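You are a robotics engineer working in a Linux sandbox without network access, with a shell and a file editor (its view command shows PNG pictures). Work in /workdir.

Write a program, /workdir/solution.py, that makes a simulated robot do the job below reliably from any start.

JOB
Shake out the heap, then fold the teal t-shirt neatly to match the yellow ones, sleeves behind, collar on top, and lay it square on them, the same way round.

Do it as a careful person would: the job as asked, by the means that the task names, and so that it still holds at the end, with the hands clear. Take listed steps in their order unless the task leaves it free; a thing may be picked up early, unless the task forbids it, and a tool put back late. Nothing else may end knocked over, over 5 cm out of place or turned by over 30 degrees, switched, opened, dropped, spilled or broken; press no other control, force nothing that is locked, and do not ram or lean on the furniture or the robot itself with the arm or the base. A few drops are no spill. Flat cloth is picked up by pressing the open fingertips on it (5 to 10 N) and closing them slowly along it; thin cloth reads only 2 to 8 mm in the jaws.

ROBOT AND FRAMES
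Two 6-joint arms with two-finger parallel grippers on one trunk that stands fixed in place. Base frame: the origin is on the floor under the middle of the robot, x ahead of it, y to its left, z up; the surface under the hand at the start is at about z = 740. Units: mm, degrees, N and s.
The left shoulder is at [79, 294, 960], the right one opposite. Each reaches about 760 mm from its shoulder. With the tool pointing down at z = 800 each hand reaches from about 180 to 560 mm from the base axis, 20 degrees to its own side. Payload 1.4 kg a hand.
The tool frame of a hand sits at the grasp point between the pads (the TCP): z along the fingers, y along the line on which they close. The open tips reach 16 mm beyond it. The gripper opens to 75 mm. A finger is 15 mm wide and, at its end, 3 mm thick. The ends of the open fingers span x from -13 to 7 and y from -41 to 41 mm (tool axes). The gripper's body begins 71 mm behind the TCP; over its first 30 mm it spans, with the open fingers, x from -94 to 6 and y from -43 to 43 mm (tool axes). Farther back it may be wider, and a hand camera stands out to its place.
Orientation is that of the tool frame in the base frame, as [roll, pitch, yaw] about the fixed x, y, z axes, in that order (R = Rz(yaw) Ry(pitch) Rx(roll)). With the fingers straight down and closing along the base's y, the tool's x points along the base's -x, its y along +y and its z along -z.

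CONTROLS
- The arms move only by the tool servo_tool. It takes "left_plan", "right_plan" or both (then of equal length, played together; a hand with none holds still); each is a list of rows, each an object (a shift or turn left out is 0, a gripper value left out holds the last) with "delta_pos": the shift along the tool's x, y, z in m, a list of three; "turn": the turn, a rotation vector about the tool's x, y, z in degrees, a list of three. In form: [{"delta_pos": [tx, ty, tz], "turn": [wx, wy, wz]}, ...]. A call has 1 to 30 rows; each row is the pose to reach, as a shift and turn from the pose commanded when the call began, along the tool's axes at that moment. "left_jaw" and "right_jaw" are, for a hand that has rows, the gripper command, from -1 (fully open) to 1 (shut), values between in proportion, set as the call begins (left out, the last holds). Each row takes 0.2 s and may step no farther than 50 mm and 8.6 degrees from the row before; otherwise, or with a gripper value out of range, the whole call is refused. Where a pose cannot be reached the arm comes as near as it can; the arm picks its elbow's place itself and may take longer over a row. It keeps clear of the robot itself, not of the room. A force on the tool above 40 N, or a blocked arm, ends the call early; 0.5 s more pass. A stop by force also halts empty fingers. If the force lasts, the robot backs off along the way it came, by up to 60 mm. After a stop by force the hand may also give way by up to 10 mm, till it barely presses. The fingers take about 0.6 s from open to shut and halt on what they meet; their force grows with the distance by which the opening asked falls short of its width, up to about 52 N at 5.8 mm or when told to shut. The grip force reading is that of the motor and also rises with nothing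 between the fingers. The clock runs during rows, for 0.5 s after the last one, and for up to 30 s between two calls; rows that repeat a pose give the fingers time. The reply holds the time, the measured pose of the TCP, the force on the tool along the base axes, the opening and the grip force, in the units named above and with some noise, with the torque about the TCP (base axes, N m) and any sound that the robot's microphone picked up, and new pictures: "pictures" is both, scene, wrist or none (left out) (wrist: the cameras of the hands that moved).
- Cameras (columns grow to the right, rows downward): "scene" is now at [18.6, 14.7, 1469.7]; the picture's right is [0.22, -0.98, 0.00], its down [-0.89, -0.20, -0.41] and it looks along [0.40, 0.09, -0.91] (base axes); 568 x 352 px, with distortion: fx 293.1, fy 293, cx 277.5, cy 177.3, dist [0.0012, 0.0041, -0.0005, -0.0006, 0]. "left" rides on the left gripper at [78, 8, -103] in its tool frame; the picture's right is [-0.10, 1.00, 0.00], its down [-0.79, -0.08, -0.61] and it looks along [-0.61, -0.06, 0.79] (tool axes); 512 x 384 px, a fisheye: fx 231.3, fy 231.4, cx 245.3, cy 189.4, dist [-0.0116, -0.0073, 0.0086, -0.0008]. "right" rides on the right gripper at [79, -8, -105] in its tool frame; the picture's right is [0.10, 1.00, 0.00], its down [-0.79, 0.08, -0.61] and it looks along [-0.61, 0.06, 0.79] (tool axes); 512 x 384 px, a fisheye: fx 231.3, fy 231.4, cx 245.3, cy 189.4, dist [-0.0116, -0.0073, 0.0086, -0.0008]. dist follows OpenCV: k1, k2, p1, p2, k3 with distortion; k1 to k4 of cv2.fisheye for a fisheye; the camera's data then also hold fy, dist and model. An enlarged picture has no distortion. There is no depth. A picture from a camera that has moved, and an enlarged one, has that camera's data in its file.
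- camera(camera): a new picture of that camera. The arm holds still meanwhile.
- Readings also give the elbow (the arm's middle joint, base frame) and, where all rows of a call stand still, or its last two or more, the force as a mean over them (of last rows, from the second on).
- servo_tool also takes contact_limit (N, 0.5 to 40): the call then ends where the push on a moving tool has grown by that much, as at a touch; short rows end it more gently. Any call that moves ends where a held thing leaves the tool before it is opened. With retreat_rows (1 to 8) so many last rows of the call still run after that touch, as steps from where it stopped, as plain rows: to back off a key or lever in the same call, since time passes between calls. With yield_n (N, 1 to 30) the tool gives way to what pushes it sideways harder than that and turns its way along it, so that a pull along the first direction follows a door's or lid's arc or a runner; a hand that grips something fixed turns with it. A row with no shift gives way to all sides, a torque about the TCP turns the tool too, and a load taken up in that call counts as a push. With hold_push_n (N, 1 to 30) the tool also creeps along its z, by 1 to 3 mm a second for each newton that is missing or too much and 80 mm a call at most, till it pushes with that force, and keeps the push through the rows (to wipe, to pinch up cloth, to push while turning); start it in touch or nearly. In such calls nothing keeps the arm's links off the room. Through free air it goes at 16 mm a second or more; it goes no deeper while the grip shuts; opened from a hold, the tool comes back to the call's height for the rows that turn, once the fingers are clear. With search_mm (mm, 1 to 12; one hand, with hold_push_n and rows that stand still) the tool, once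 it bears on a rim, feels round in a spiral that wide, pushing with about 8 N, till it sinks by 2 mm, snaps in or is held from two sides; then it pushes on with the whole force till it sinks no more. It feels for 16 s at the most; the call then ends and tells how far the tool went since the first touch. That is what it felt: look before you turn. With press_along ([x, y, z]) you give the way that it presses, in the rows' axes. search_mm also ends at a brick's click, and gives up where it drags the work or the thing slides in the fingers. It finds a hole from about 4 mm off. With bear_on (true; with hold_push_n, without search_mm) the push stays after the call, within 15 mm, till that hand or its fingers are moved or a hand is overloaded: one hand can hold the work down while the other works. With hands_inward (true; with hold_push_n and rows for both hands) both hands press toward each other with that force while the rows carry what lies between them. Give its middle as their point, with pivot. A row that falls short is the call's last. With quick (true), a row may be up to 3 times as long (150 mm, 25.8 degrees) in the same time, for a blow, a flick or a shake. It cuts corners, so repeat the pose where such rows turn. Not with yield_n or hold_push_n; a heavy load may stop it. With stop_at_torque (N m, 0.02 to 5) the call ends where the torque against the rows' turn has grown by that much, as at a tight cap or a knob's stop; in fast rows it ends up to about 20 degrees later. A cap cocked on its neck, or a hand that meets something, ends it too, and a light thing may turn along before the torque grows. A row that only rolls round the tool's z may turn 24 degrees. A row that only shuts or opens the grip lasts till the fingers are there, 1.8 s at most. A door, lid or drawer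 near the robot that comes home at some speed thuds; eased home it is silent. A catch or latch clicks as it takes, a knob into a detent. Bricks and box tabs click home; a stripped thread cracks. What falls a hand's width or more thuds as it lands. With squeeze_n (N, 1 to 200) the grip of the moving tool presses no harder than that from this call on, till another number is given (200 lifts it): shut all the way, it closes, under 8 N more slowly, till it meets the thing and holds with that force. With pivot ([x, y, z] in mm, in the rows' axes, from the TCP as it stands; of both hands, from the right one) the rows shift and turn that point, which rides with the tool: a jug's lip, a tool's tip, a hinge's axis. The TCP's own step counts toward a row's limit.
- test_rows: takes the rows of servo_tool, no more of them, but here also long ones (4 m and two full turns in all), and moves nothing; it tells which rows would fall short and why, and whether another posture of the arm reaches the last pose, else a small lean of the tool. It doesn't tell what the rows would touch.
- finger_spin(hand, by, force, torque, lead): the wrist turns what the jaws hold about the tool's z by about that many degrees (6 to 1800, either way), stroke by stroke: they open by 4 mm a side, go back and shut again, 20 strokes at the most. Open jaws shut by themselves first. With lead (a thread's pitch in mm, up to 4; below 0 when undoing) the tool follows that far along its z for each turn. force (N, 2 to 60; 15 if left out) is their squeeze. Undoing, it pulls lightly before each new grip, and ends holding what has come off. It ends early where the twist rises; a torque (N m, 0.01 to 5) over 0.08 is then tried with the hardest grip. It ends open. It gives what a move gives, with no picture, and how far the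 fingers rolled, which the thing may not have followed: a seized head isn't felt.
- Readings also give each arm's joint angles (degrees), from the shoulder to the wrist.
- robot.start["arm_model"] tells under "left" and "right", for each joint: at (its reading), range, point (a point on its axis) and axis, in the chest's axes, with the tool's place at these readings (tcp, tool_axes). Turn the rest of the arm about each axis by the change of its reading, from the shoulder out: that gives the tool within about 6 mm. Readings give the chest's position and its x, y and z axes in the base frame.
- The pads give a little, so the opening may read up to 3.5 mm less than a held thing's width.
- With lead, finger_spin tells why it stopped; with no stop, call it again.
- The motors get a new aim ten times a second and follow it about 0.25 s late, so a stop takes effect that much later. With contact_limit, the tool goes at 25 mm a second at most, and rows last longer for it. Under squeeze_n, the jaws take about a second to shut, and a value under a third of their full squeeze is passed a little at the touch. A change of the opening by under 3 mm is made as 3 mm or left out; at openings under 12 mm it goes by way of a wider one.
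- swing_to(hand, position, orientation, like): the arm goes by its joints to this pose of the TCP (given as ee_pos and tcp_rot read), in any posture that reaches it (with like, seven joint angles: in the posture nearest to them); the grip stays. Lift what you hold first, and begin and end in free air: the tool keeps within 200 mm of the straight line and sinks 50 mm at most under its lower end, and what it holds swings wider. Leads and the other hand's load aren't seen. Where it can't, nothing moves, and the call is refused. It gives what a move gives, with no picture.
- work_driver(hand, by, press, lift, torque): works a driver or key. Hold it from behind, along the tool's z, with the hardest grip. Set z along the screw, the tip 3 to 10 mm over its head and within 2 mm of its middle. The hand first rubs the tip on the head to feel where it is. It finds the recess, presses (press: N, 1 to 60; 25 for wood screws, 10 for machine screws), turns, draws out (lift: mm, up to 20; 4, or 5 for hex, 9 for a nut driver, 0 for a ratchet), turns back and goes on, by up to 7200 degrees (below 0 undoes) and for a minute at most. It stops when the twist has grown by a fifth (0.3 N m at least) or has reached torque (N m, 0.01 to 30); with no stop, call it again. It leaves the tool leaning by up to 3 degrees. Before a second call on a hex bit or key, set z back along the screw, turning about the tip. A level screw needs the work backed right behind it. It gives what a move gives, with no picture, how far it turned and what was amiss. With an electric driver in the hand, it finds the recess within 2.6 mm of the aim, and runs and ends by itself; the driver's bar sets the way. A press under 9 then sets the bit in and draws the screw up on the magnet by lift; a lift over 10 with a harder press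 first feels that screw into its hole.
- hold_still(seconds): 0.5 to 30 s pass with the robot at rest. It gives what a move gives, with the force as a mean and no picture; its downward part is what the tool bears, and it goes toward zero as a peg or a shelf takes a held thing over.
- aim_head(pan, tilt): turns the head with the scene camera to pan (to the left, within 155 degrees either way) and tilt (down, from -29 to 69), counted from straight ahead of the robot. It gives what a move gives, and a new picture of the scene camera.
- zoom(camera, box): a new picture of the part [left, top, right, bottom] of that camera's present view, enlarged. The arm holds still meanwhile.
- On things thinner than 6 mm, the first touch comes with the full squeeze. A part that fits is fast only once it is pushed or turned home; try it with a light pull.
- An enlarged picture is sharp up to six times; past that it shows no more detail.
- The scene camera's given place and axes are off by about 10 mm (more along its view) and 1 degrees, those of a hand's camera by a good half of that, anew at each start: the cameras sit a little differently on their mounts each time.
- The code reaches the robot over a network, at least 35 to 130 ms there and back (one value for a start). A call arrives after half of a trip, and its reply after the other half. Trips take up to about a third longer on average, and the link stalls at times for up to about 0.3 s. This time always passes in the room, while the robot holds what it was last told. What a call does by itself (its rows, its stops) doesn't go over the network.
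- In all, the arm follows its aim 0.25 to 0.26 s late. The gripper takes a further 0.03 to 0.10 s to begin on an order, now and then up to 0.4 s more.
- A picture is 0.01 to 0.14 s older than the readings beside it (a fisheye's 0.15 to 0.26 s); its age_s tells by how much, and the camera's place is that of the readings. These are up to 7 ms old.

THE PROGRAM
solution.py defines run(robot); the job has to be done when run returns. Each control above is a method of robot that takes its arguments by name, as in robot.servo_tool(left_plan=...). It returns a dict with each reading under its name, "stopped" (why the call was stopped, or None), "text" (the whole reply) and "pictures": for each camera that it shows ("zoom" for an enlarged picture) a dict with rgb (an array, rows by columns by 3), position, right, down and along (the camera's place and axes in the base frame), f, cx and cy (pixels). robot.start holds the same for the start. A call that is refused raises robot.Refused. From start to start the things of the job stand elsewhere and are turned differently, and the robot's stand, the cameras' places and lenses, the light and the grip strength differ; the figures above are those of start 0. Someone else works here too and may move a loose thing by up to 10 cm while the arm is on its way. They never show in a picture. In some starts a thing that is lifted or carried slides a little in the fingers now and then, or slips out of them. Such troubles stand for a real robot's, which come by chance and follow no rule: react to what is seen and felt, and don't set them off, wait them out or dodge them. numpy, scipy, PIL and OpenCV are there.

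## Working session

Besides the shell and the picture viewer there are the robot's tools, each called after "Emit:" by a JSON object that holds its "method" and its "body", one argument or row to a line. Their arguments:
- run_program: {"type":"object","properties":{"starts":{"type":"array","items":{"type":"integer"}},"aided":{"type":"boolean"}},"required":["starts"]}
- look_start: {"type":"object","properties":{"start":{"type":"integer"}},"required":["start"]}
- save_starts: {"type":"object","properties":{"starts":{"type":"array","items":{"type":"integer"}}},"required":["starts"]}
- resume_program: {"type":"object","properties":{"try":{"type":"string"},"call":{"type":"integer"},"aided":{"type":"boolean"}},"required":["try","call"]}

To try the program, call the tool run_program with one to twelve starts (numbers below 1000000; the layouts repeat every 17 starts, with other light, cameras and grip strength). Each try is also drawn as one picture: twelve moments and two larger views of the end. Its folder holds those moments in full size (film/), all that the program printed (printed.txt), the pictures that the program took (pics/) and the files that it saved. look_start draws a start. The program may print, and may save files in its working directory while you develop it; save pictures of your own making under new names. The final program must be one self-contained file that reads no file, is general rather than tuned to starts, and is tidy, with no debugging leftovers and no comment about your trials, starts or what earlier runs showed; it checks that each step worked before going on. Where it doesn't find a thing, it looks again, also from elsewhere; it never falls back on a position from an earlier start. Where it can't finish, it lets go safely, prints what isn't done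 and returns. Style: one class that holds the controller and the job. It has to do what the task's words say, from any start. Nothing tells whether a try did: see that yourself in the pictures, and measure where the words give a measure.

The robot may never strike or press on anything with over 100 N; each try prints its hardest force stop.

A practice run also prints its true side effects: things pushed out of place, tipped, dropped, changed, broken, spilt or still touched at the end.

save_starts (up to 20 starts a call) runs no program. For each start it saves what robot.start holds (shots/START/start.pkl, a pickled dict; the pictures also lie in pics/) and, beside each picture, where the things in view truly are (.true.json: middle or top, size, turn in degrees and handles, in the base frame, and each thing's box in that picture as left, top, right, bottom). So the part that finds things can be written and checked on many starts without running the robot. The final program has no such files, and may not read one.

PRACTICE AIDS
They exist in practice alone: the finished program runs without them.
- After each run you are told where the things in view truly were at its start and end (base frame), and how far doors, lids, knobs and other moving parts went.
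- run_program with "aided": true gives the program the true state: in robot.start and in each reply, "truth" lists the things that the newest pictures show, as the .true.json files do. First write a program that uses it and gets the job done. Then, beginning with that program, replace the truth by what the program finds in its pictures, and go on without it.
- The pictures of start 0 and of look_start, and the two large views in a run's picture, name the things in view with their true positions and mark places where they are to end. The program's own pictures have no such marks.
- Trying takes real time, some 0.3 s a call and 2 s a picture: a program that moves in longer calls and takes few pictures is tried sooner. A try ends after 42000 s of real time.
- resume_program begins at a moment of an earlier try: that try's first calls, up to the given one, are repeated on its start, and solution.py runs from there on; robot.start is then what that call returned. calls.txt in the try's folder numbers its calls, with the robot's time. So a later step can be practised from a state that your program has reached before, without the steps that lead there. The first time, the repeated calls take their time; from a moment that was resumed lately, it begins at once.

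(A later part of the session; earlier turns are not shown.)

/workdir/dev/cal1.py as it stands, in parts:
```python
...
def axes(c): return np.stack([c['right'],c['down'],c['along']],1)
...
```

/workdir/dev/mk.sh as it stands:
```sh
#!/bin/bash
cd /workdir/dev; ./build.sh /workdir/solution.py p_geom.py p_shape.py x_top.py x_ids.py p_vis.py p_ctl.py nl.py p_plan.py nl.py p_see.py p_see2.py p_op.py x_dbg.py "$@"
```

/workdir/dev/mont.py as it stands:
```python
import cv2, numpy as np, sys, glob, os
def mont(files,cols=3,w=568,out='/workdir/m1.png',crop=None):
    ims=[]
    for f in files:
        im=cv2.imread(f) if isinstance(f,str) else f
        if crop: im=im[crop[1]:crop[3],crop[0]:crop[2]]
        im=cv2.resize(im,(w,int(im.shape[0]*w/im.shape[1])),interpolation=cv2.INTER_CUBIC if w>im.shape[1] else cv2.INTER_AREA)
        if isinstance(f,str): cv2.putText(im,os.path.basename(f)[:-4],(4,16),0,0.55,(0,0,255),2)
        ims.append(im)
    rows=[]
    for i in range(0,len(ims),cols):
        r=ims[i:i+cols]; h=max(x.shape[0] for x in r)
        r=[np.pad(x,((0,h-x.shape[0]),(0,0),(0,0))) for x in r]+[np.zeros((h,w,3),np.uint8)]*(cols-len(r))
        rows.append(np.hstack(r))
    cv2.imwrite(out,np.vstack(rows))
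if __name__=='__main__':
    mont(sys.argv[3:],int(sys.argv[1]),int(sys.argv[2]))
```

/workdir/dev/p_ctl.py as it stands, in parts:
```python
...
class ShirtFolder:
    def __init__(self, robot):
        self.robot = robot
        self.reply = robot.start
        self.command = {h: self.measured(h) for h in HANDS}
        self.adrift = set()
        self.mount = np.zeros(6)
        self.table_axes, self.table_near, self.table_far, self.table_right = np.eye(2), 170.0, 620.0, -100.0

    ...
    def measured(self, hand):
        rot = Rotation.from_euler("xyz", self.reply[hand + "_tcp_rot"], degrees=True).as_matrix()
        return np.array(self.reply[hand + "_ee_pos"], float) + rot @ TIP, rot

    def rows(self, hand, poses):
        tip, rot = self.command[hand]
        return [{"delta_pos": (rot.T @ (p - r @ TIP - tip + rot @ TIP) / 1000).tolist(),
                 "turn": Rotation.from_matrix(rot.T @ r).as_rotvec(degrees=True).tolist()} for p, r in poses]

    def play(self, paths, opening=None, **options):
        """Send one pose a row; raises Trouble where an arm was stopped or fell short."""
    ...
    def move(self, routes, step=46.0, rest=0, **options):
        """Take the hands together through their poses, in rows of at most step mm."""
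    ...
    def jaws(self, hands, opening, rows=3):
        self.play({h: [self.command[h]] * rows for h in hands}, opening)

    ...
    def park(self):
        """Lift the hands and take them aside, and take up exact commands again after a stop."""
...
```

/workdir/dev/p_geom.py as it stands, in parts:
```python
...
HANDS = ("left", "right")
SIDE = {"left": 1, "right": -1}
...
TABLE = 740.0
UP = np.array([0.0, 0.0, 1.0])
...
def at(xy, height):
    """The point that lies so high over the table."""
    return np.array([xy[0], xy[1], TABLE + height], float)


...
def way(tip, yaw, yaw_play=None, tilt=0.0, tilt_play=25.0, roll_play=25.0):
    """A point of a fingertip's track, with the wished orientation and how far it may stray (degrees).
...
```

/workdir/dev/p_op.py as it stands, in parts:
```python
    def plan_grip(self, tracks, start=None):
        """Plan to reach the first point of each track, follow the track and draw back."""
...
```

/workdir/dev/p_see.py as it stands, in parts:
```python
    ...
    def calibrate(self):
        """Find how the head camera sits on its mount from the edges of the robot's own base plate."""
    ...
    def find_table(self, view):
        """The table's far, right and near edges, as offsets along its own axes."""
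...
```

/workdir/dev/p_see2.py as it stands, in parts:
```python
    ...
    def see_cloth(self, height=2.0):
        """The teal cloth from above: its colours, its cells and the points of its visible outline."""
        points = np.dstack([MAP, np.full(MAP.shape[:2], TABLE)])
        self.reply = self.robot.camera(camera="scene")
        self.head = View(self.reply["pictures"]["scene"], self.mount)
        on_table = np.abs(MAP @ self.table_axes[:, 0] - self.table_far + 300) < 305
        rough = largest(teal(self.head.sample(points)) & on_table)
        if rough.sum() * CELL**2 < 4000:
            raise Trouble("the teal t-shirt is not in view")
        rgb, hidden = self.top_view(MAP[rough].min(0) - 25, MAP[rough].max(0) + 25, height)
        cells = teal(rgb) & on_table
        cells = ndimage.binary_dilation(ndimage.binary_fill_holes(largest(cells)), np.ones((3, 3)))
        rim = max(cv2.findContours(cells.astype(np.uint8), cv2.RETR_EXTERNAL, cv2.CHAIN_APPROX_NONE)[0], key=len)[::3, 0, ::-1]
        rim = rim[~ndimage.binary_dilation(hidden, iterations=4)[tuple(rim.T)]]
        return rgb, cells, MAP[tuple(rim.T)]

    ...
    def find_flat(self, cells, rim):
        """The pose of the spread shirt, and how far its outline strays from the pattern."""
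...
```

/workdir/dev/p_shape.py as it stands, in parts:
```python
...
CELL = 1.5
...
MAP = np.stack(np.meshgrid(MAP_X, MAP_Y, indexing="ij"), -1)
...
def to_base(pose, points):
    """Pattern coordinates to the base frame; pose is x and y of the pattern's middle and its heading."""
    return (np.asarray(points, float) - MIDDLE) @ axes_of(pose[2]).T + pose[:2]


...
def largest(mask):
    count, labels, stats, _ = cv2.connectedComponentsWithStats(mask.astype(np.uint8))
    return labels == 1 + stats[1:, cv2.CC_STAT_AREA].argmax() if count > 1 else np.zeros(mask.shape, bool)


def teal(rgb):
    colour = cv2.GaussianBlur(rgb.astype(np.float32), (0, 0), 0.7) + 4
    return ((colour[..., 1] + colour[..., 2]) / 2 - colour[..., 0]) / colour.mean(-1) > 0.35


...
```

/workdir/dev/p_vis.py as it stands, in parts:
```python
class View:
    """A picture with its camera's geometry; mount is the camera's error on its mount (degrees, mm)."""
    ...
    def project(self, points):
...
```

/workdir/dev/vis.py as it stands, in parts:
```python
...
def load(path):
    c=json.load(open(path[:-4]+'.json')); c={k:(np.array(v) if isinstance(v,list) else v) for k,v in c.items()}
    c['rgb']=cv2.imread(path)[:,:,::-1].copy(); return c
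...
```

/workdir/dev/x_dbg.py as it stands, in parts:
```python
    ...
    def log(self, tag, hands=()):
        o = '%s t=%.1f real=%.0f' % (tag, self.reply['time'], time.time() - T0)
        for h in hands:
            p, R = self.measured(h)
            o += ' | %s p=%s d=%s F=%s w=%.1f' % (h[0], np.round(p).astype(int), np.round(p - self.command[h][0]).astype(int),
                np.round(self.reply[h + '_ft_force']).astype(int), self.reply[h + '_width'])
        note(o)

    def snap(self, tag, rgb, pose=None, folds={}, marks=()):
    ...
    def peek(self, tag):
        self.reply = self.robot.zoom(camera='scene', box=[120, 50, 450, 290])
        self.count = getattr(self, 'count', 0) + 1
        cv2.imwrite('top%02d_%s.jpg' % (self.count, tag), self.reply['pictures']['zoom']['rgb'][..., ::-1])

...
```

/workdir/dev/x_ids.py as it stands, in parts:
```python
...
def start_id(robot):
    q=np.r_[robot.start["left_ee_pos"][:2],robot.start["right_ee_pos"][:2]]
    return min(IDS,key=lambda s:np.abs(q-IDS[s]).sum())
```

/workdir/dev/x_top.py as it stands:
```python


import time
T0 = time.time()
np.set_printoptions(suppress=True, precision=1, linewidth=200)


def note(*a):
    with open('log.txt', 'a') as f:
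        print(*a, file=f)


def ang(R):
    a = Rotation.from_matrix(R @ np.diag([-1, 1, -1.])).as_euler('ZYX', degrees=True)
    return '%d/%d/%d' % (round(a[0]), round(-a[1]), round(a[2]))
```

View /workdir/m1.png

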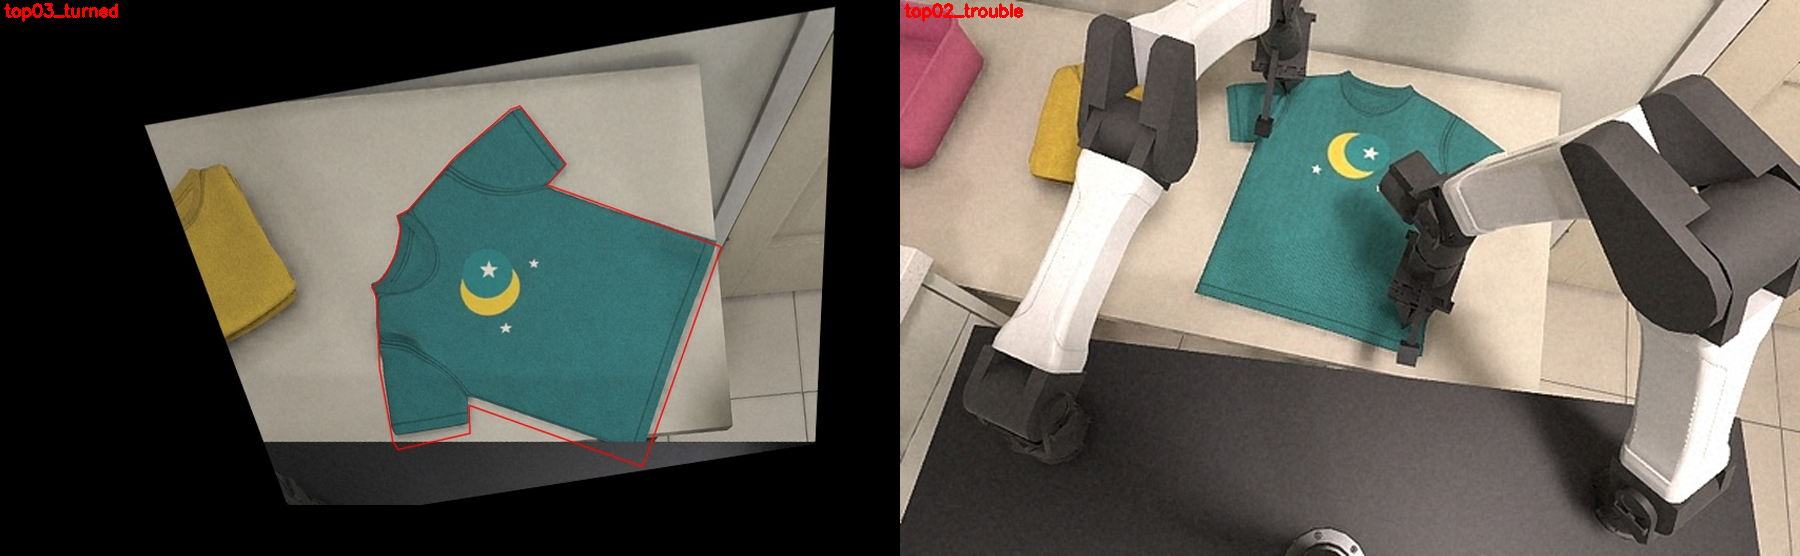

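```bash
cd /workdir; python3 dev/mont.py 3 600 shots/0/pics/000_left.png shots/0/pics/000_right.png shots/9/pics/000_left.png $(ls runs/007_start0/pics/*_left.png | tail -2) $(ls runs/007_start9/pics/*_right.png | tail -1); python3 - <<'E'
import pickle,numpy as np
d=pickle.load(open('/workdir/shots/0/start.pkl','rb'))
print(d['arm_model']['left'])
print({k:v for k,v in d['pictures']['left'].items() if k!='rgb'})
E
```

```text
{'at': [16.33, 13.46, 0.0, 89.55, 77.15, 90.2, 15.82], 'range': [[-148.0, 173.0], [-88.0, 118.0], [0.0, 0.0], [2.0, 175.0], [-88.0, 88.0], [2.0, 178.0], [-118.0, 118.0]], 'point': [[60.0, 300.0, -40.9], [79.2, 294.4, 0.0], [79.2, 294.4, 0.0], [138.1, 277.1, 256.8], [380.2, 206.1, 260.1], [417.9, 195.1, 186.0], [379.9, 206.4, 150.8]], 'axis': [[0.0, 0.0, -1.0], [0.2812, 0.9596, 0.0], [0.0, 0.0, 0.0], [0.2812, 0.9596, 0.0], [0.2812, 0.9596, 0.0], [0.9596, -0.2812, -0.0027], [0.0017, -0.0041, 1.0]], 'slides': [False, False, False, False, False, False, False], 'tcp': [335.7, 207.3, 19.9], 'tool_axes': [[-1.0, 0.0091, 0.0017], [0.0091, 1.0, 0.004], [-0.0017, 0.0041, -1.0]]}
{'position': array([ 258. ,  216.6, 1083.4]), 'right': array([0.1059, 0.9943, 0.0034]), 'down': array([ 0.788 , -0.086 ,  0.6097]), 'along': array([ 0.6065, -0.0619, -0.7926]), 'f': 231.3, 'cx': 245.3, 'cy': 189.4, 'fy': 231.4, 'dist': array([-0.0116, -0.0073,  0.0086, -0.0008]), 'model': 'fisheye', 'age_s': 0.164}
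```

View /workdir/m1.png

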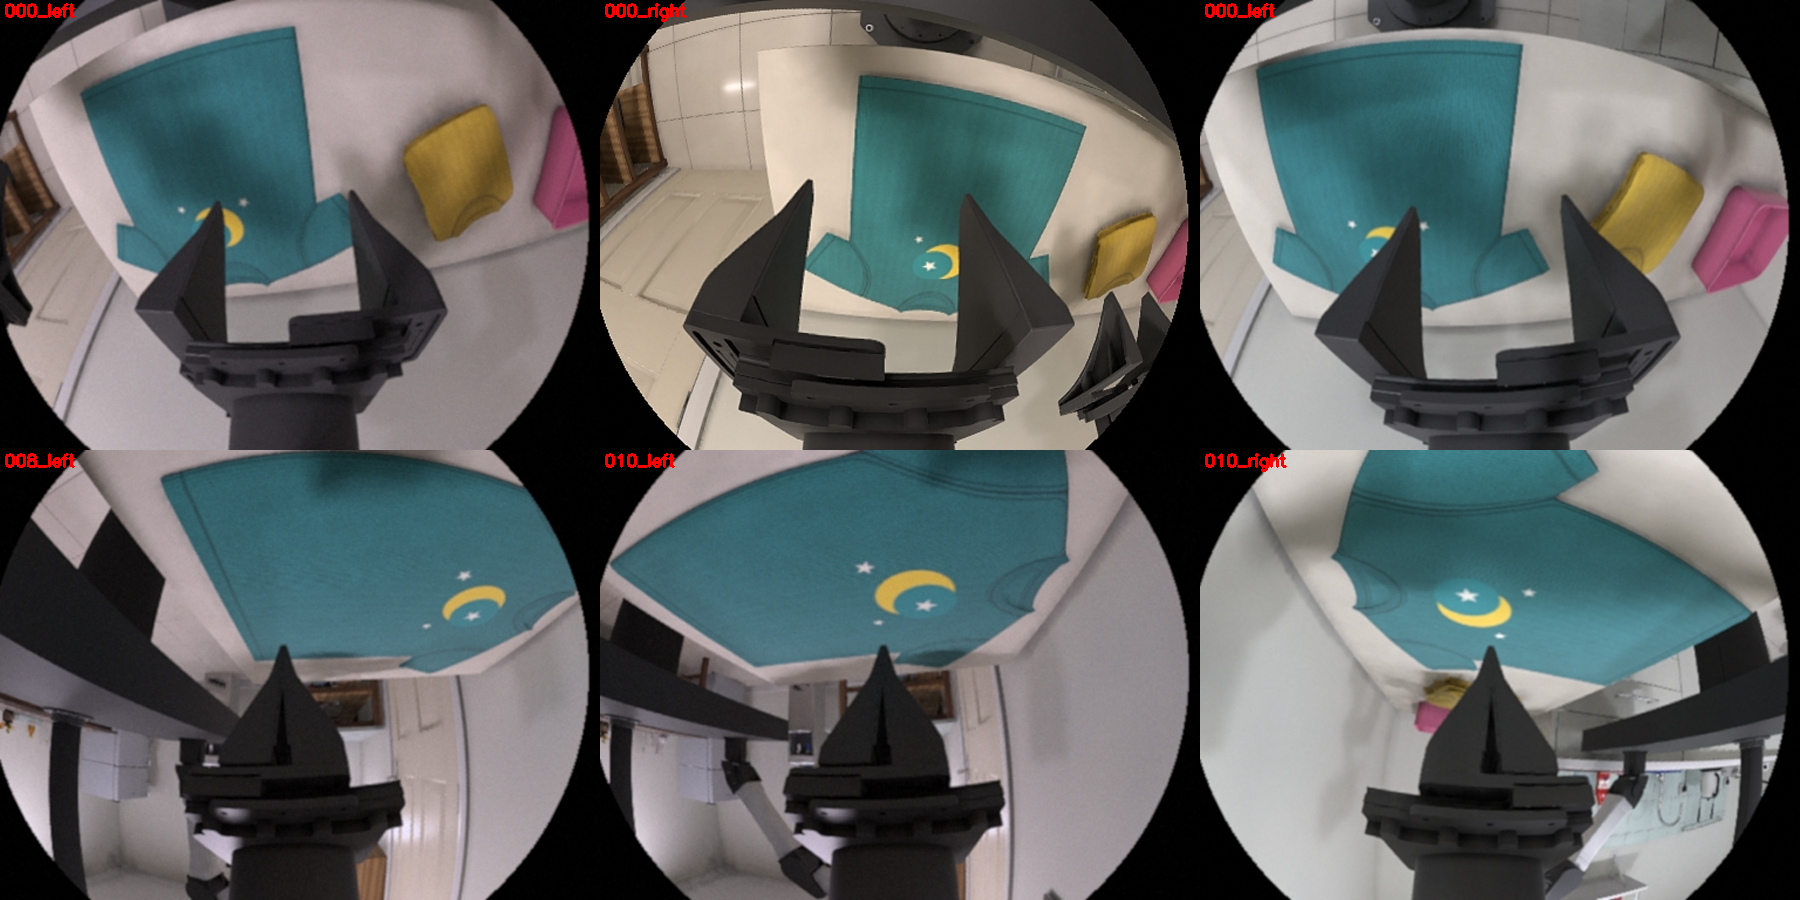

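```bash
cd /workdir/dev; python3 - <<'E'
s=open('p_vis.py').read()
if 'def rays' not in s:
    s+='''
    def rays(self, pixels):
        """The directions, in the camera's own axes, in which a fisheye sees these pixels."""
        c, angles = self.picture, np.linspace(0, 1.5, 150)
        flat = (pixels - np.array([c["cx"], c["cy"]])) / [c["f"], c["fy"]]
        radius = np.linalg.norm(flat, axis=1) + 1e-9
        angle = np.interp(radius, angles * np.polyval([*c["dist"][::-1], 1], angles**2), angles)
        return np.c_[flat * (np.sin(angle) / radius)[:, None], np.cos(angle)]
'''
    open('p_vis.py','w').write(s)
E
cat > v4.py <<'E'
exec(''.join(open(f).read() for f in ['p_geom.py','p_shape.py','p_vis.py']))
import pickle,glob
from mont import mont
np.set_printoptions(suppress=True,precision=1,linewidth=200)
def tips(view,tcp,rot):
    colour=cv2.GaussianBlur(view.rgb.astype(np.float32),(0,0),0.7)+4
    light=np.percentile(colour[...,0],85)
    dark=(colour.max(-1)<0.55*light)&(colour.min(-1)>0.68*colour.max(-1))
    dark=cv2.morphologyEx(dark.astype(np.uint8),cv2.MORPH_OPEN,np.ones((3,3),np.uint8))
    out=[]
    for side in (-1,1):
        u,v=view.project(tcp+rot@[2,39*side,16]).astype(int)
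        box=largest(dark[v-35:v+60,u-40:u+40]); rows,cols=np.nonzero(box)
        top=rows<rows.min()+3
        out.append([cols[top].mean()+u-40,rows.min()+v-35])
    return np.array(out),dark
ims=[];A={'left':[],'right':[]}
for f in sorted(glob.glob('../shots/*/start.pkl')):
    d=pickle.load(open(f,'rb'))
    for h in HANDS:
        v=View(d['pictures'][h]); rot=Rotation.from_euler('xyz',d[h+'_tcp_rot'],degrees=True).as_matrix(); tcp=np.array(d[h+'_ee_pos'])
        p,dark=tips(v,tcp,rot); r=v.rays(p)@v.axes.T@rot; c=(v.position-tcp)@rot
        # scale so that tips are 78 apart in y, same x/z
        n=r.mean(0); n[1]=0; n/=np.linalg.norm(n); q=r/(r@n)[:,None]; k=78/(q[1,1]-q[0,1]); P=c+q*k
        A[h].append(np.r_[P.mean(0),np.degrees(np.linalg.norm((P[1]-P[0])[[0,2]])/78)])
        for x in p:
            u,w=np.round(x).astype(int); im=cv2.resize(v.rgb[w-12:w+18,u-15:u+15,::-1],None,fx=3,fy=3,interpolation=0).copy(); cv2.circle(im,(46,37),2,(0,0,255),-1); ims.append(im)
for h in A: a=np.array(A[h]); print(h,np.median(a,0),a.std(0),a.min(0),a.max(0))
mont(ims,20,90)
E
python3 v4.py
```

```text
left [ 7.7  2.1 14.7  0.3] [5.7 4.6 8.4 1.5] [-2.8 -6.3 -9.9  0. ] [19.1 12.  26.   9.4]
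right [ 7.4  0.6 12.7  0.4] [6.5 3.3 6.2 0.3] [-5.2 -5.8  0.9  0. ] [21.7  9.  21.5  1. ]
```

View /workdir/m1.png

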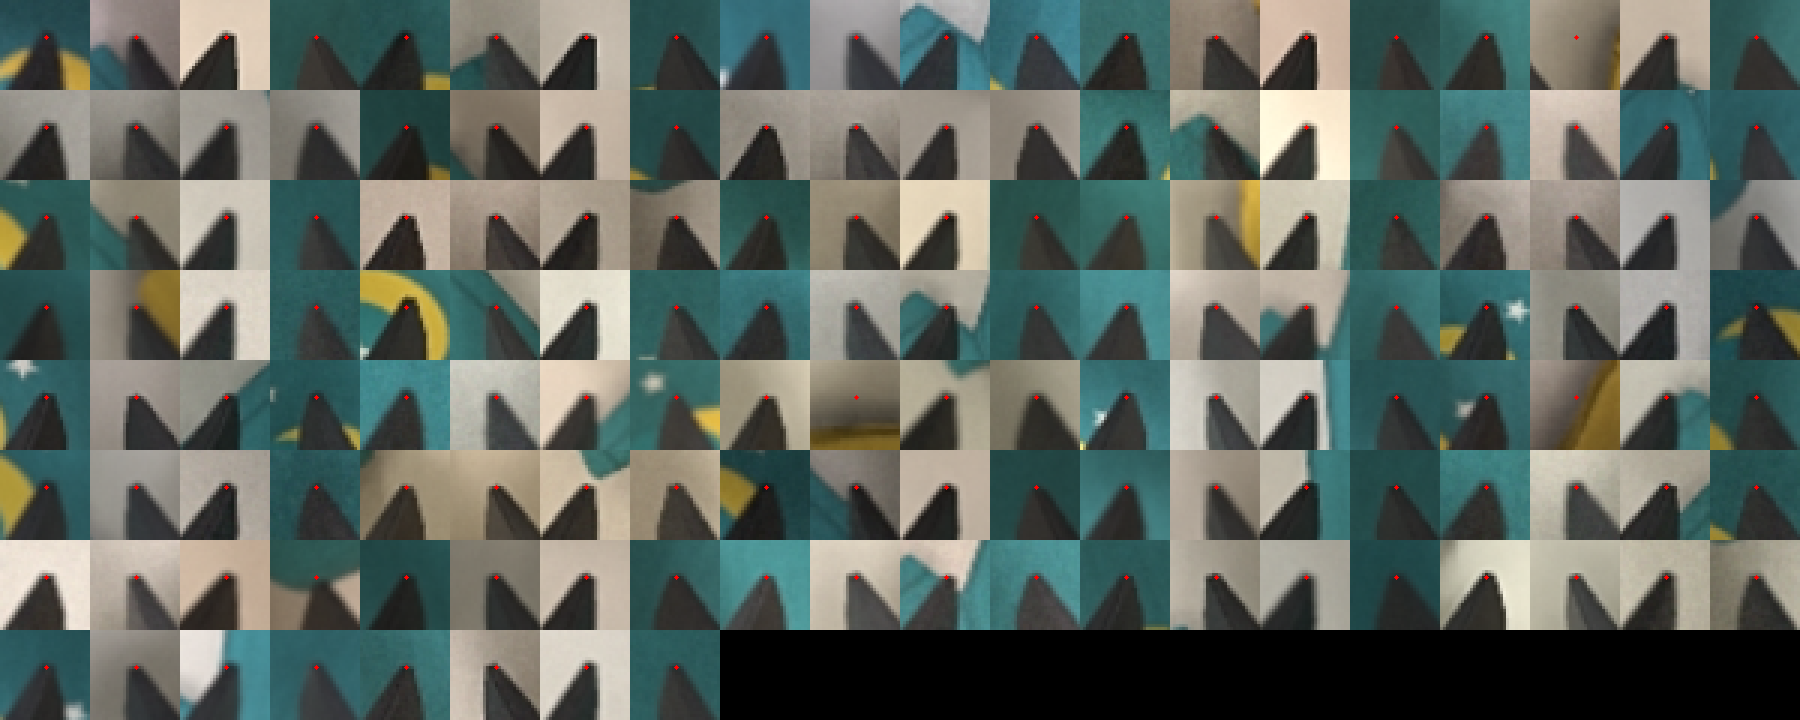

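```bash
cd /workdir/dev; cat > p_hand.py <<'E'

    def calibrate_hand(self, hand):
        """Find how a hand's camera sits on its mount from where it sees the open fingertips."""
        picture, (tip, rot) = self.reply["pictures"][hand], self.measured(hand)
        corners = np.array([tip + rot @ [10.0, side * (self.reply[hand + "_width"] / 2 + 1.5), -1.0] for side in (-1, 1)])
        shade = np.log(picture["rgb"].max(-1).astype(np.float32) + 10)
        found = []
        for side, (u, v) in zip((-1, 1), View(picture).project(corners).astype(int)):
            wedge = np.array([[-2, 0], [2, 0], [2 + 13, 18], [-4.5, 18]]) * [side, 1] + [16, 8]
            pattern = cv2.fillPoly(np.ones((25 * 4, 33 * 4), np.float32), [np.int32(wedge * 4 + 2)], 0)
            pattern = cv2.GaussianBlur(cv2.resize(pattern, (33, 25), interpolation=cv2.INTER_AREA), (0, 0), 0.7)
            score = cv2.matchTemplate(shade[v - 45:v + 55, u - 50:u + 50], pattern, cv2.TM_CCOEFF_NORMED)
            if score.max() < 0.7:
                return
            peak = np.maximum(score - score.max() + 0.02, 0)
            found.append(np.array(ndimage.center_of_mass(peak))[::-1] + [u - 50 + 16, v - 45 + 8])
        fit = least_squares(lambda mount: np.r_[(View(picture, mount).project(corners) - found).ravel(),
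                                                0.5 * mount / [0.6, 0.6, 0.6, 6, 6, 6]], np.zeros(6))
        if fit.cost < 4:
            self.hand_mounts[hand] = fit.x

    def locate(self, hand, height=2.0):
        """How the fingertips truly lie against their reading: a shift and a turn, or None if it can't be told.

        The cloth's outline in the hand's picture is matched to the head camera's last map of it.
        """
        view, tip = View(self.reply["pictures"][hand], self.hand_mounts[hand]), self.measured(hand)[0]
        cloth = cv2.morphologyEx(teal(view.rgb).astype(np.uint8), cv2.MORPH_OPEN, np.ones((5, 5), np.uint8))
        cloth = ndimage.binary_fill_holes(cloth)
        red = cv2.GaussianBlur(view.rgb[..., 0].astype(np.float32), (0, 0), 0.8)
        rows, columns = (index[::3] for index in np.nonzero(cloth & ~ndimage.binary_erosion(cloth)))
        inward = np.stack([g[rows, columns] for g in np.gradient(cv2.GaussianBlur(cloth.astype(np.float32), (0, 0), 2))], 1)[:, ::-1]
        inward /= np.linalg.norm(inward, axis=1)[:, None] + 1e-6
        pixels, offsets = np.c_[columns, rows], np.arange(-3, 6.1, 0.5)
        probe = (pixels[:, None] - inward[:, None] * offsets[:, None]).astype(np.float32)
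        line = cv2.remap(red, probe[..., 0], probe[..., 1], cv2.INTER_LINEAR) if len(pixels) else np.zeros((0, len(offsets)))
        rise = np.maximum(np.gradient(line, axis=1), 0) ** 2 + 1e-6
        pixels = pixels - inward * ((rise * offsets).sum(1) / rise.sum(1))[:, None]
        rays = view.rays(pixels[line[:, -1] > 1.5 * line[:, 0] + 25]) @ view.axes.T
        rays = rays[rays[:, 2] < -0.25]
        if len(rays) < 40:
            return None

        def misfit(error):
            turn = Rotation.from_rotvec(error[3:], degrees=True)
            eye, seen = tip + error[:3] + turn.apply(view.position - tip), turn.apply(rays)
            reach = (TABLE + height - eye[2]) / np.minimum(seen[:, 2], -0.05)
            cells = (eye[:2] + seen[:, :2] * reach[:, None] - MAP[0, 0]).T / CELL
            gaps = ndimage.map_coordinates(self.rim_distance, cells, order=1, mode="nearest")
            return np.r_[gaps / (1 + (reach / 250) ** 2), 4 * error / [7, 7, 5, 3, 3, 3]]

        error = np.zeros(6)
        for scale in (12.0, 4.0, 1.5):
            fit = least_squares(misfit, error, loss="cauchy", f_scale=scale, x_scale=[3, 3, 3, 1, 1, 1], diff_step=None)
            error = fit.x
        self.quality = (np.abs(fit.fun[:-6]) < 2).mean(), len(rays)
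        if self.quality[0] < 0.6 or np.linalg.norm(error[:3]) > 30:
            return None
        return error[:3], Rotation.from_rotvec(error[3:], degrees=True).as_matrix()
E
python3 - <<'E'
s=open('p_see2.py').read()
if 'rim_distance' not in s:
    s=s.replace('''        return rgb, cells, MAP''','''        self.rim_distance = CELL * (ndimage.distance_transform_edt(~cells) - ndimage.distance_transform_edt(cells))
        return rgb, cells, MAP''')
    open('p_see2.py','w').write(s)
s=open('p_ctl.py').read()
if 'hand_mounts' not in s:
    s=s.replace("        self.mount = np.zeros(6)\n","        self.mount, self.hand_mounts = np.zeros(6), {}\n")
    open('p_ctl.py','w').write(s)
E
cat > v5.py <<'E'
exec(''.join(open(f).read() for f in ['p_geom.py','p_shape.py','x_top.py','p_vis.py','p_ctl.py','nl.py','p_plan.py','nl.py','p_see.py','p_see2.py','p_hand.py','x_dbg.py']))
import pickle,time,glob
M=[]
for f in sorted(glob.glob('../shots/*/start.pkl')):
    class Rb: start=pickle.load(open(f,'rb'))
    c=ShirtFolder(Rb())
    for h in HANDS:
        c.calibrate_hand(h)
        if h in c.hand_mounts: M.append(c.hand_mounts[h])
        else: print('fail',f,h)
M=np.array(M); print(len(M),M.mean(0),M.std(0))
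for s in [0,1,2,3,5,7,9,10,12,13,15]:
    D=pickle.load(open(f'../runs/007_start{s}/data.pkl','rb'))
    class Rb:
        start=D['start']; it=iter([3,1,0])
        def aim_head(self,**k): return D['views'][next(self.it)]
        def camera(self,**k): return D['views'][4]
        def zoom(self,**k): return D['views'][5]
    c=ShirtFolder(Rb())
    for h in HANDS: c.calibrate_hand(h)
    v=c.calibrate(); c.find_table(v); c.see_cloth()
    for h in HANDS:
        o=''; t=time.time()
        for r in [D['start']]+[w for w,_ in D['tips']]:
            c.reply=r; e=c.locate(h)
            o+=' | '+('None %.2f'%c.quality[0] if e is None else '%s %s %.2f'%(np.round(e[0]).astype(int),c.measured(h)[1].T@Rotation.from_matrix(e[1]).as_rotvec(degrees=True),c.quality[0]))
        print(s,h[0],o,round(time.time()-t,1))
E
python3 v5.py
```

```text
74 [ 0.  -0.1  0.2 -0.9 -0.6  0.7] [0.1 0.1 0.4 3.6 3.7 7.5]
0 l  | [1 2 1] [ 0.5  0.6 -2.2] 0.88 | [ 0  0 10] [ 1.  -0.3 -3.2] 1.00 | [ 3 -2  7] [ 0.3 -1.1 -2.2] 1.00 0.1
0 r  | [ 4 -7 -3] [ 2.   2.3 -3.2] 0.92 | [ -1 -15  -7] [  0.1 -11.2   0.1] 0.90 | [5 5 6] [-1.2 -0.8 -2.3] 0.89 0.1
1 l  | [2 0 0] [0.9 1.1 1.1] 0.80 | [17  4  0] [ 4.2 -0.8  1.4] 1.00 | [ 0 -2 12] [-0.9 -0.4  0. ] 0.99 0.1
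1 r  | [-2 10 -2] [-1.1 -3.2  0.7] 0.94 | [0 0 6] [ 1.5 -0.3 -0.3] 0.95 | [5 8 6] [ 3.3 -1.1 -1.6] 0.98 0.1
2 l  | [ 2  3 -1] [-1.4 -0.3  0.2] 0.94 | [ 8 25 11] [  1.9 -10.5  -2. ] 0.68 | [ 6 -4  9] [-0.9  0.6  0.4] 0.86 0.1
2 r  | [ 4 -2  0] [ 1.3 -0.  -2.8] 0.84 | [ 9  0 11] [-0.4  0.5 -1.9] 1.00 | [8 4 7] [ 0.2 -0.1 -2.8] 0.76 0.1
3 l  | [ 3  4 -1] [-1.   0.7 -1.9] 0.81 | [ 2  2 15] [ 0.4  0.7 -2.7] 1.00 | [ 3 -3 12] [-0.8 -0.2 -1.5] 0.95 0.1
3 r  | [ 6 -4 -2] [1.2 1.2 1.1] 0.87 | [ 4 -1  8] [0.1 0.4 2.5] 0.97 | [4 2 6] [ 1.2 -0.2  2. ] 0.99 0.1
5 l  | [ 3  2 -1] [-0.3  1.2  4.4] 0.88 | [ 8 -5 11] [0.2 0.8 3.2] 1.00 | [ 9 -7 14] [-1.5 -0.   4.7] 0.95 0.1
5 r  | [ 3 -6 -2] [ 0.5  2.2 -2.9] 0.83 | [ 7  2 15] [-0.8 -1.8 -1.6] 0.99 | None 0.49 0.1
7 l  | [2 0 0] [-0.9 -2.6 -1.7] 0.90 | None 0.61 | [ 5 -6  9] [-3.7  0.5 -0.1] 0.99 0.1
7 r  | [-4 13  0] [-3.1 -2.5 -5.4] 0.89 | [ -2  -2 -12] [  6.1 -13.7  -5.5] 0.94 | [11 11 12] [ 4.2 -3.7 -8.5] 0.92 0.1
9 l  | [ 7 10 -3] [-6.2  0.9 -3.2] 0.93 | [-1 11 -3] [ 2.1  6.6 -5.9] 1.00 | [3 0 7] [ 0.3  4.6 -4.4] 0.88 0.1
9 r  | [0 1 0] [ 0.4 -1.7 -1.4] 0.99 | [ 0 -1  2] [ 0.7  0.2 -1. ] 1.00 | [4 4 7] [ 2.6 -0.6 -2.2] 1.00 0.1
10 l  | [1 2 1] [-0.7 -0.8  3.8] 0.88 | [ 6 -2 14] [-1.6  0.2  3.7] 1.00 | [ 7 -6  9] [-2.3 -0.2  4.8] 0.85 0.1
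10 r  | [1 2 0] [-1.4 -0.7 -1. ] 0.86 | [ 6  3 12] [ 1.4 -1.4 -1.6] 0.98 | None 0.28 0.1
12 l  | [0 1 1] [ 0.1  1.8 -3.4] 0.87 | [-2  3  7] [-0.1 -1.  -4.9] 1.00 | [ 9 -2 12] [ 0.1 -0.6 -3.6] 0.99 0.1
12 r  | [  9 -14  -1] [ 5.7 -0.  -2.1] 1.00 | [-3 -1  1] [0.2 4.  1.5] 1.00 | [ 5  1 10] [-0.9  3.8 -0.8] 0.96 0.1
13 l  | [ 3  1 -1] [-0.6  0.1 -0.6] 0.88 | [ 7 -2 18] [-0.5  0.2 -0.8] 0.99 | [ 9 -9 14] [-2.4 -0.2  0. ] 1.00 0.1
13 r  | [  5 -12  -1] [3.4 2.1 1.5] 1.00 | [ 2 -5  8] [-1.8  2.2  3.5] 0.96 | [1 2 4] [-1.5  0.7  2.6] 0.94 0.1
15 l  | [1 1 1] [-0.7  0.9  1.7] 0.88 | None 0.53 | [ 9 -4 11] [-0.1 -0.6  1.5] 0.81 0.1
15 r  | [-1  6  0] [-1.3 -1.2 -2.2] 0.99 | None 0.55 | None 0.53 0.1
```

```bash
cd /workdir/dev; python3 - <<'E'
s=open('p_hand.py').read()
a=s.index("        def misfit(error):")
s=s[:a]+'''        def gaps(error):
            turn = Rotation.from_rotvec(error[3:], degrees=True)
            eye, seen = tip + error[:3] + turn.apply(view.position - tip), turn.apply(rays)
            reach = (TABLE + height - eye[2]) / np.minimum(seen[:, 2], -0.05)
            cells = (eye[:2] + seen[:, :2] * reach[:, None] - MAP[0, 0]).T / CELL
            return ndimage.map_coordinates(self.rim_distance, cells, order=1, mode="nearest") / (1 + (reach / 300) ** 2)

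        def misfit(error, scale):
            return np.r_[np.arctan(gaps(error) / scale) * (30 / len(rays)) ** 0.5, error / [7, 7, 4, 2.5, 2.5, 3]]

        error = np.zeros(6)
        for scale in (8.0, 3.0, 1.5):
            error = least_squares(misfit, error, args=(scale,), x_scale=[3, 3, 3, 1, 1, 1]).x
        self.quality = (np.abs(gaps(error)) < 2.5).mean(), len(rays)
        if self.quality[0] < 0.6 or np.linalg.norm(error[:3]) > 30:
            return None
        return error[:3], Rotation.from_rotvec(error[3:], degrees=True).as_matrix()
'''
open('p_hand.py','w').write(s)
s=open('mk.sh').read().replace('p_see2.py','p_see2.py p_hand.py'); open('mk.sh','w').write(s)
E
python3 v5.py | cut -c1-140 | head -12
cat > x_e5.py <<'E'

    def state(self, h):
        r = self.reply
        return dict(cmd=self.command[h], meas=self.measured(h), q=r[h + '_joint angles'], F=r[h + '_ft_force'], M=r[h + '_moment'], w=r[h + '_width'], t=r['time'], real=time.time() - T0)

    def job(self):
        import pickle
        sid = start_id(self.robot)
        rng = np.random.default_rng(sid)
        for h in HANDS:
            self.calibrate_hand(h)
        self.park()
        self.head = self.calibrate()
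        self.find_table(self.head)
        D = []
        for k in range(7):
            rgb, cells, rim = self.see_cloth()
            pose, gaps = self.find_flat(cells, rim)
            self.snap('s', rgb, pose)
            for _ in range(30):
                tracks = {}
                for h in HANDS:
                    uv = rng.choice([40, 200, 375]), SIDE[h] * rng.uniform(90, 130)
                    tracks[h] = [way(at(to_base(pose, uv), 0), rng.choice([0, 45, 70, 90]), 8, roll_play=1)]
                if min(t[0][0][0] for t in tracks.values()) < 215: continue
                poses, cost = self.plan_grip(tracks)
                if cost < 15: break
            opening = [30, 30, 40, 22][k % 4]
            rec = {h: dict(goal=poses[h][2], opening=opening, level=k % 2) for h in HANDS}
            self.move({h: p[:2] + [(p[2][0] + 35 * UP, p[2][1])] for h, p in poses.items()}, opening=opening, rest=2, pictures='wrist')
            press = {}
            for h in HANDS:
                e = self.locate(h)
                rec[h].update(hover=self.state(h), e=e, quality=self.quality, pic=self.reply['pictures'][h])
                tip, rot = poses[h][2]
                mt, mr = self.measured(h)
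                if e is not None and k % 2:
                    mt, mr = mt + e[0], e[1] @ mr
                    rot = rot @ mr.T @ rot
                lag = (mt - tip) * [1, 1, 0]
                reach = np.hypot(tip[0] - 60, tip[1] - 300 * SIDE[h])
                depth = np.clip(3 + 10 * (reach / 360) ** 2, 11, 36)
                press[h] = [(tip - lag + 8 * UP, rot), (tip - lag - depth * UP, rot)]
            self.move({h: p[:1] for h, p in press.items()}, step=25)
            for h in HANDS: rec[h]['low'] = self.state(h)
            self.move({h: p[1:] for h, p in press.items()}, step=25, rest=1, pictures='wrist')
            for h in HANDS: rec[h].update(press=self.state(h), e2=self.locate(h), pic2=self.reply['pictures'][h])
            self.play({h: [self.command[h]] for h in HANDS}, 0, pictures='wrist')
            for h in HANDS: rec[h].update(shut=self.state(h), pic3=self.reply['pictures'][h])
            self.move({h: [(p[2][0] + 4 * UP, p[2][1])] for h, p in poses.items()})
            for h in HANDS: rec[h].update(eased=self.state(h))
            self.jaws(HANDS, 45, rows=1)
            for h in HANDS: rec[h].update(opened=self.state(h))
            self.move({h: p[3:] for h, p in poses.items()})
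            D.append(rec)
            pickle.dump((D, self.hand_mounts), open('data.pkl', 'wb'))


def run(robot):
    c = ShirtFolder(robot)
    try:
        c.job()
    except Trouble as e:
        note('TROUBLE', e)
        c.peek('trouble')
E
./mk.sh x_e5.py
```

```text
74 [ 0.  -0.1  0.2 -0.9 -0.6  0.7] [0.1 0.1 0.4 3.6 3.7 7.5]
0 l  | [1 2 1] [ 0.5  0.6 -2.2] 0.88 | [-5 -3  3] [-0.2 -0.4 -2.9] 0.95 | [ 4 -2  7] [ 0.3 -1.2 -2.1] 0.99 0.1
0 r  | [ 4 -6 -2] [ 2.3  2.4 -3.1] 0.92 | [-1  1  4] [-0.7 -1.  -0.8] 0.90 | [5 5 5] [-1.2 -1.2 -2.3] 0.89 0.1
1 l  | [1 0 0] [0.8 1.1 1.1] 0.80 | [ 1 -3  1] [ 1.8 -0.1 -0.2] 0.92 | [ 7 -5  6] [ 0.  -1.5  0.6] 0.99 0.1
1 r  | [-1  9 -2] [-1.2 -3.2  0.7] 0.94 | [1 1 5] [ 1.5 -0.4 -0.3] 0.95 | [6 9 5] [ 3.  -1.6 -1.7] 0.97 0.1
2 l  | [ 2  3 -1] [-1.4 -0.3  0.2] 0.94 | [ 0 -1  3] [-1.1  0.2 -0.5] 0.80 | [ 7 -4  9] [-0.9  0.6  0.3] 0.86 0.1
2 r  | [ 3 -2  0] [ 1.3 -0.  -2.8] 0.84 | [1 6 4] [ 0.9 -0.2 -2.1] 0.95 | [8 3 5] [ 0.3 -0.3 -2.3] 0.76 0.1
3 l  | [ 3  4 -1] [-1.   0.6 -1.8] 0.80 | [-3  0  7] [-0.6 -0.6 -2.7] 0.91 | [ 4 -3 11] [-0.8 -0.3 -1.6] 0.95 0.1
3 r  | [ 3 -3 -1] [1.4 1.  1.4] 0.86 | [4 1 6] [0.2 0.3 2.4] 0.98 | [4 2 5] [ 1.2 -0.4  2.1] 0.99 0.1
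5 l  | [ 3  2 -1] [-0.3  1.1  4.3] 0.88 | [ 6 -5  9] [-0.2  0.2  3.1] 0.99 | [11 -8 12] [-1.1 -0.4  4.8] 0.95 0.1
5 r  | [ 2 -5 -2] [ 0.6  2.2 -2.7] 0.83 | [8 7 9] [-0.1 -2.3 -1.4] 0.98 | [5 9 5] [ 0.8 -3.1 -2.1] 0.82 0.1
7 l  | [2 0 0] [-0.9 -2.5 -1.7] 0.90 | [-1 -5  4] [-3.7 -1.9 -0.9] 0.66 | [ 5 -5  9] [-3.6  0.4 -0. ] 0.99 0.1
```

Emit:
{"method": "run_program", "body": {
  "starts": [9,15,7,1,5]
}}

```text
start 9: the program ran to its end; ended at 153 s after 67 calls; force stops 0; side effects: none; picture: runs/009_start9/film.png
truly, at the start (base frame, mm): teal t-shirt middle [451.0, -39.0, 742.0], its own corners (two of the hem, then the upper outer ends) [[243.0, 156.0, 742.0], [200.0, -174.0, 742.0], [532.0, -304.0, 743.0], [598.0, 196.0, 743.0]], the middle of its top edge [652.0, -65.0, 742.0], 100% lying open; folded yellow t-shirt middle [499.0, 355.0, 771.0], turned -112.0 degrees; folded yellow t-shirt middle [508.0, 354.0, 750.0], turned -115.0 degrees
truly, at the end (base frame, mm): teal t-shirt middle [443.0, -36.0, 743.0], its own corners (two of the hem, then the upper outer ends) [[254.0, 141.0, 742.0], [217.0, -158.0, 751.0], [525.0, -295.0, 742.0], [575.0, 198.0, 742.0]], the middle of its top edge [638.0, -58.0, 742.0], 97% lying open; tea towel middle [89.0, 612.0, 913.0], its own corners [[242.0, 480.0, 911.0], [240.0, 485.0, 913.0], [234.0, 484.0, 914.0], [229.0, 485.0, 916.0]], 27% lying open; folded yellow t-shirt middle [499.0, 355.0, 771.0], turned -112.0 degrees; folded yellow t-shirt middle [508.0, 354.0, 750.0], turned -115.0 degrees; washing basket middle [576.0, 742.0, 782.0], turned -96.0 degrees
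truly, parts that move: blender speed dial turns from 0 (shut) to 120 (open) degrees: 0 at the start, 0 to 0 on the way, 0 at the end; top kitchen unit drawer slides from 0 (shut) to 475 (open) mm: 0 at the start, 0 to 0 on the way, 0 at the end

start 15: the program ran to its end; ended at 116 s after 58 calls; force stops 0; side effects: tee is still touched; picture: runs/009_start15/film.png
truly, at the start (base frame, mm): teal t-shirt middle [464.0, 23.0, 742.0], its own corners (two of the hem, then the upper outer ends) [[255.0, 218.0, 742.0], [213.0, -113.0, 742.0], [546.0, -242.0, 743.0], [609.0, 259.0, 743.0]], the middle of its top edge [665.0, -3.0, 742.0], 100% lying open; folded yellow t-shirt middle [525.0, 418.0, 771.0], turned -89.0 degrees; folded yellow t-shirt middle [537.0, 426.0, 750.0], turned -91.0 degrees
truly, at the end (base frame, mm): teal t-shirt middle [482.0, 17.0, 743.0], its own corners (two of the hem, then the upper outer ends) [[291.0, 203.0, 742.0], [241.0, -105.0, 749.0], [568.0, -232.0, 742.0], [632.0, 231.0, 744.0]], the middle of its top edge [669.0, -7.0, 742.0], 94% lying open; folded yellow t-shirt middle [525.0, 418.0, 771.0], turned -89.0 degrees; folded yellow t-shirt middle [537.0, 426.0, 750.0], turned -91.0 degrees
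truly, parts that move: blender speed dial turns from 0 (shut) to 120 (open) degrees: 0 at the start, 0 to 0 on the way, 0 at the end

start 7: the program ran to its end; ended at 141 s after 67 calls; force stops 0; side effects: none; picture: runs/009_start7/film.png
truly, at the start (base frame, mm): teal t-shirt middle [480.0, 156.0, 742.0], its own corners (two of the hem, then the upper outer ends) [[244.0, 317.0, 742.0], [252.0, -16.0, 742.0], [600.0, -93.0, 743.0], [588.0, 411.0, 743.0]], the middle of its top edge [682.0, 161.0, 742.0], 100% lying open; folded yellow t-shirt middle [379.0, 601.0, 771.0], turned -84.0 degrees; folded yellow t-shirt middle [389.0, 606.0, 750.0], turned -87.0 degrees
truly, at the end (base frame, mm): teal t-shirt middle [477.0, 172.0, 743.0], its own corners (two of the hem, then the upper outer ends) [[253.0, 325.0, 749.0], [270.0, 4.0, 745.0], [584.0, -74.0, 742.0], [583.0, 423.0, 741.0]], the middle of its top edge [671.0, 178.0, 742.0], 98% lying open; folded yellow t-shirt middle [379.0, 601.0, 771.0], turned -84.0 degrees; folded yellow t-shirt middle [389.0, 606.0, 750.0], turned -87.0 degrees; tea towel middle [-37.0, 743.0, 913.0], its own corners [[137.0, 640.0, 911.0], [135.0, 644.0, 913.0], [128.0, 643.0, 914.0], [123.0, 643.0, 916.0]], 27% lying open

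start 1: the program ran to its end; ended at 46 s after 22 calls; force stops 0; side effects: tee is still touched; picture: runs/009_start1/film.png
truly, at the start (base frame, mm): teal t-shirt middle [412.0, 133.0, 742.0], its own corners (two of the hem, then the upper outer ends) [[165.0, 276.0, 742.0], [197.0, -55.0, 742.0], [550.0, -108.0, 743.0], [502.0, 395.0, 743.0]], the middle of its top edge [614.0, 152.0, 742.0], 100% lying open; folded yellow t-shirt middle [306.0, 492.0, 771.0], turned -72.0 degrees; folded yellow t-shirt middle [315.0, 505.0, 750.0], turned -75.0 degrees
truly, at the end (base frame, mm): teal t-shirt middle [402.0, 136.0, 742.0], its own corners (two of the hem, then the upper outer ends) [[163.0, 261.0, 742.0], [193.0, -55.0, 743.0], [541.0, -93.0, 742.0], [494.0, 391.0, 743.0]], the middle of its top edge [596.0, 166.0, 742.0], 99% lying open; folded yellow t-shirt middle [306.0, 492.0, 771.0], turned -72.0 degrees; folded yellow t-shirt middle [315.0, 505.0, 750.0], turned -75.0 degrees

start 5: the program ran to its end; ended at 78 s after 39 calls; force stops 0; side effects: tee is still touched; picture: runs/009_start5/film.png
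truly, at the start (base frame, mm): teal t-shirt middle [427.0, 78.0, 742.0], its own corners (two of the hem, then the upper outer ends) [[221.0, 275.0, 742.0], [174.0, -54.0, 742.0], [505.0, -188.0, 743.0], [575.0, 312.0, 743.0]], the middle of its top edge [628.0, 50.0, 742.0], 100% lying open; folded yellow t-shirt middle [433.0, 500.0, 771.0], turned -110.0 degrees; folded yellow t-shirt middle [443.0, 500.0, 750.0], turned -113.0 degrees
truly, at the end (base frame, mm): teal t-shirt middle [423.0, 78.0, 743.0], its own corners (two of the hem, then the upper outer ends) [[220.0, 248.0, 742.0], [192.0, -62.0, 749.0], [491.0, -174.0, 742.0], [567.0, 312.0, 742.0]], the middle of its top edge [616.0, 58.0, 742.0], 98% lying open; folded yellow t-shirt middle [433.0, 500.0, 771.0], turned -110.0 degrees; folded yellow t-shirt middle [443.0, 500.0, 750.0], turned -113.0 degrees
```

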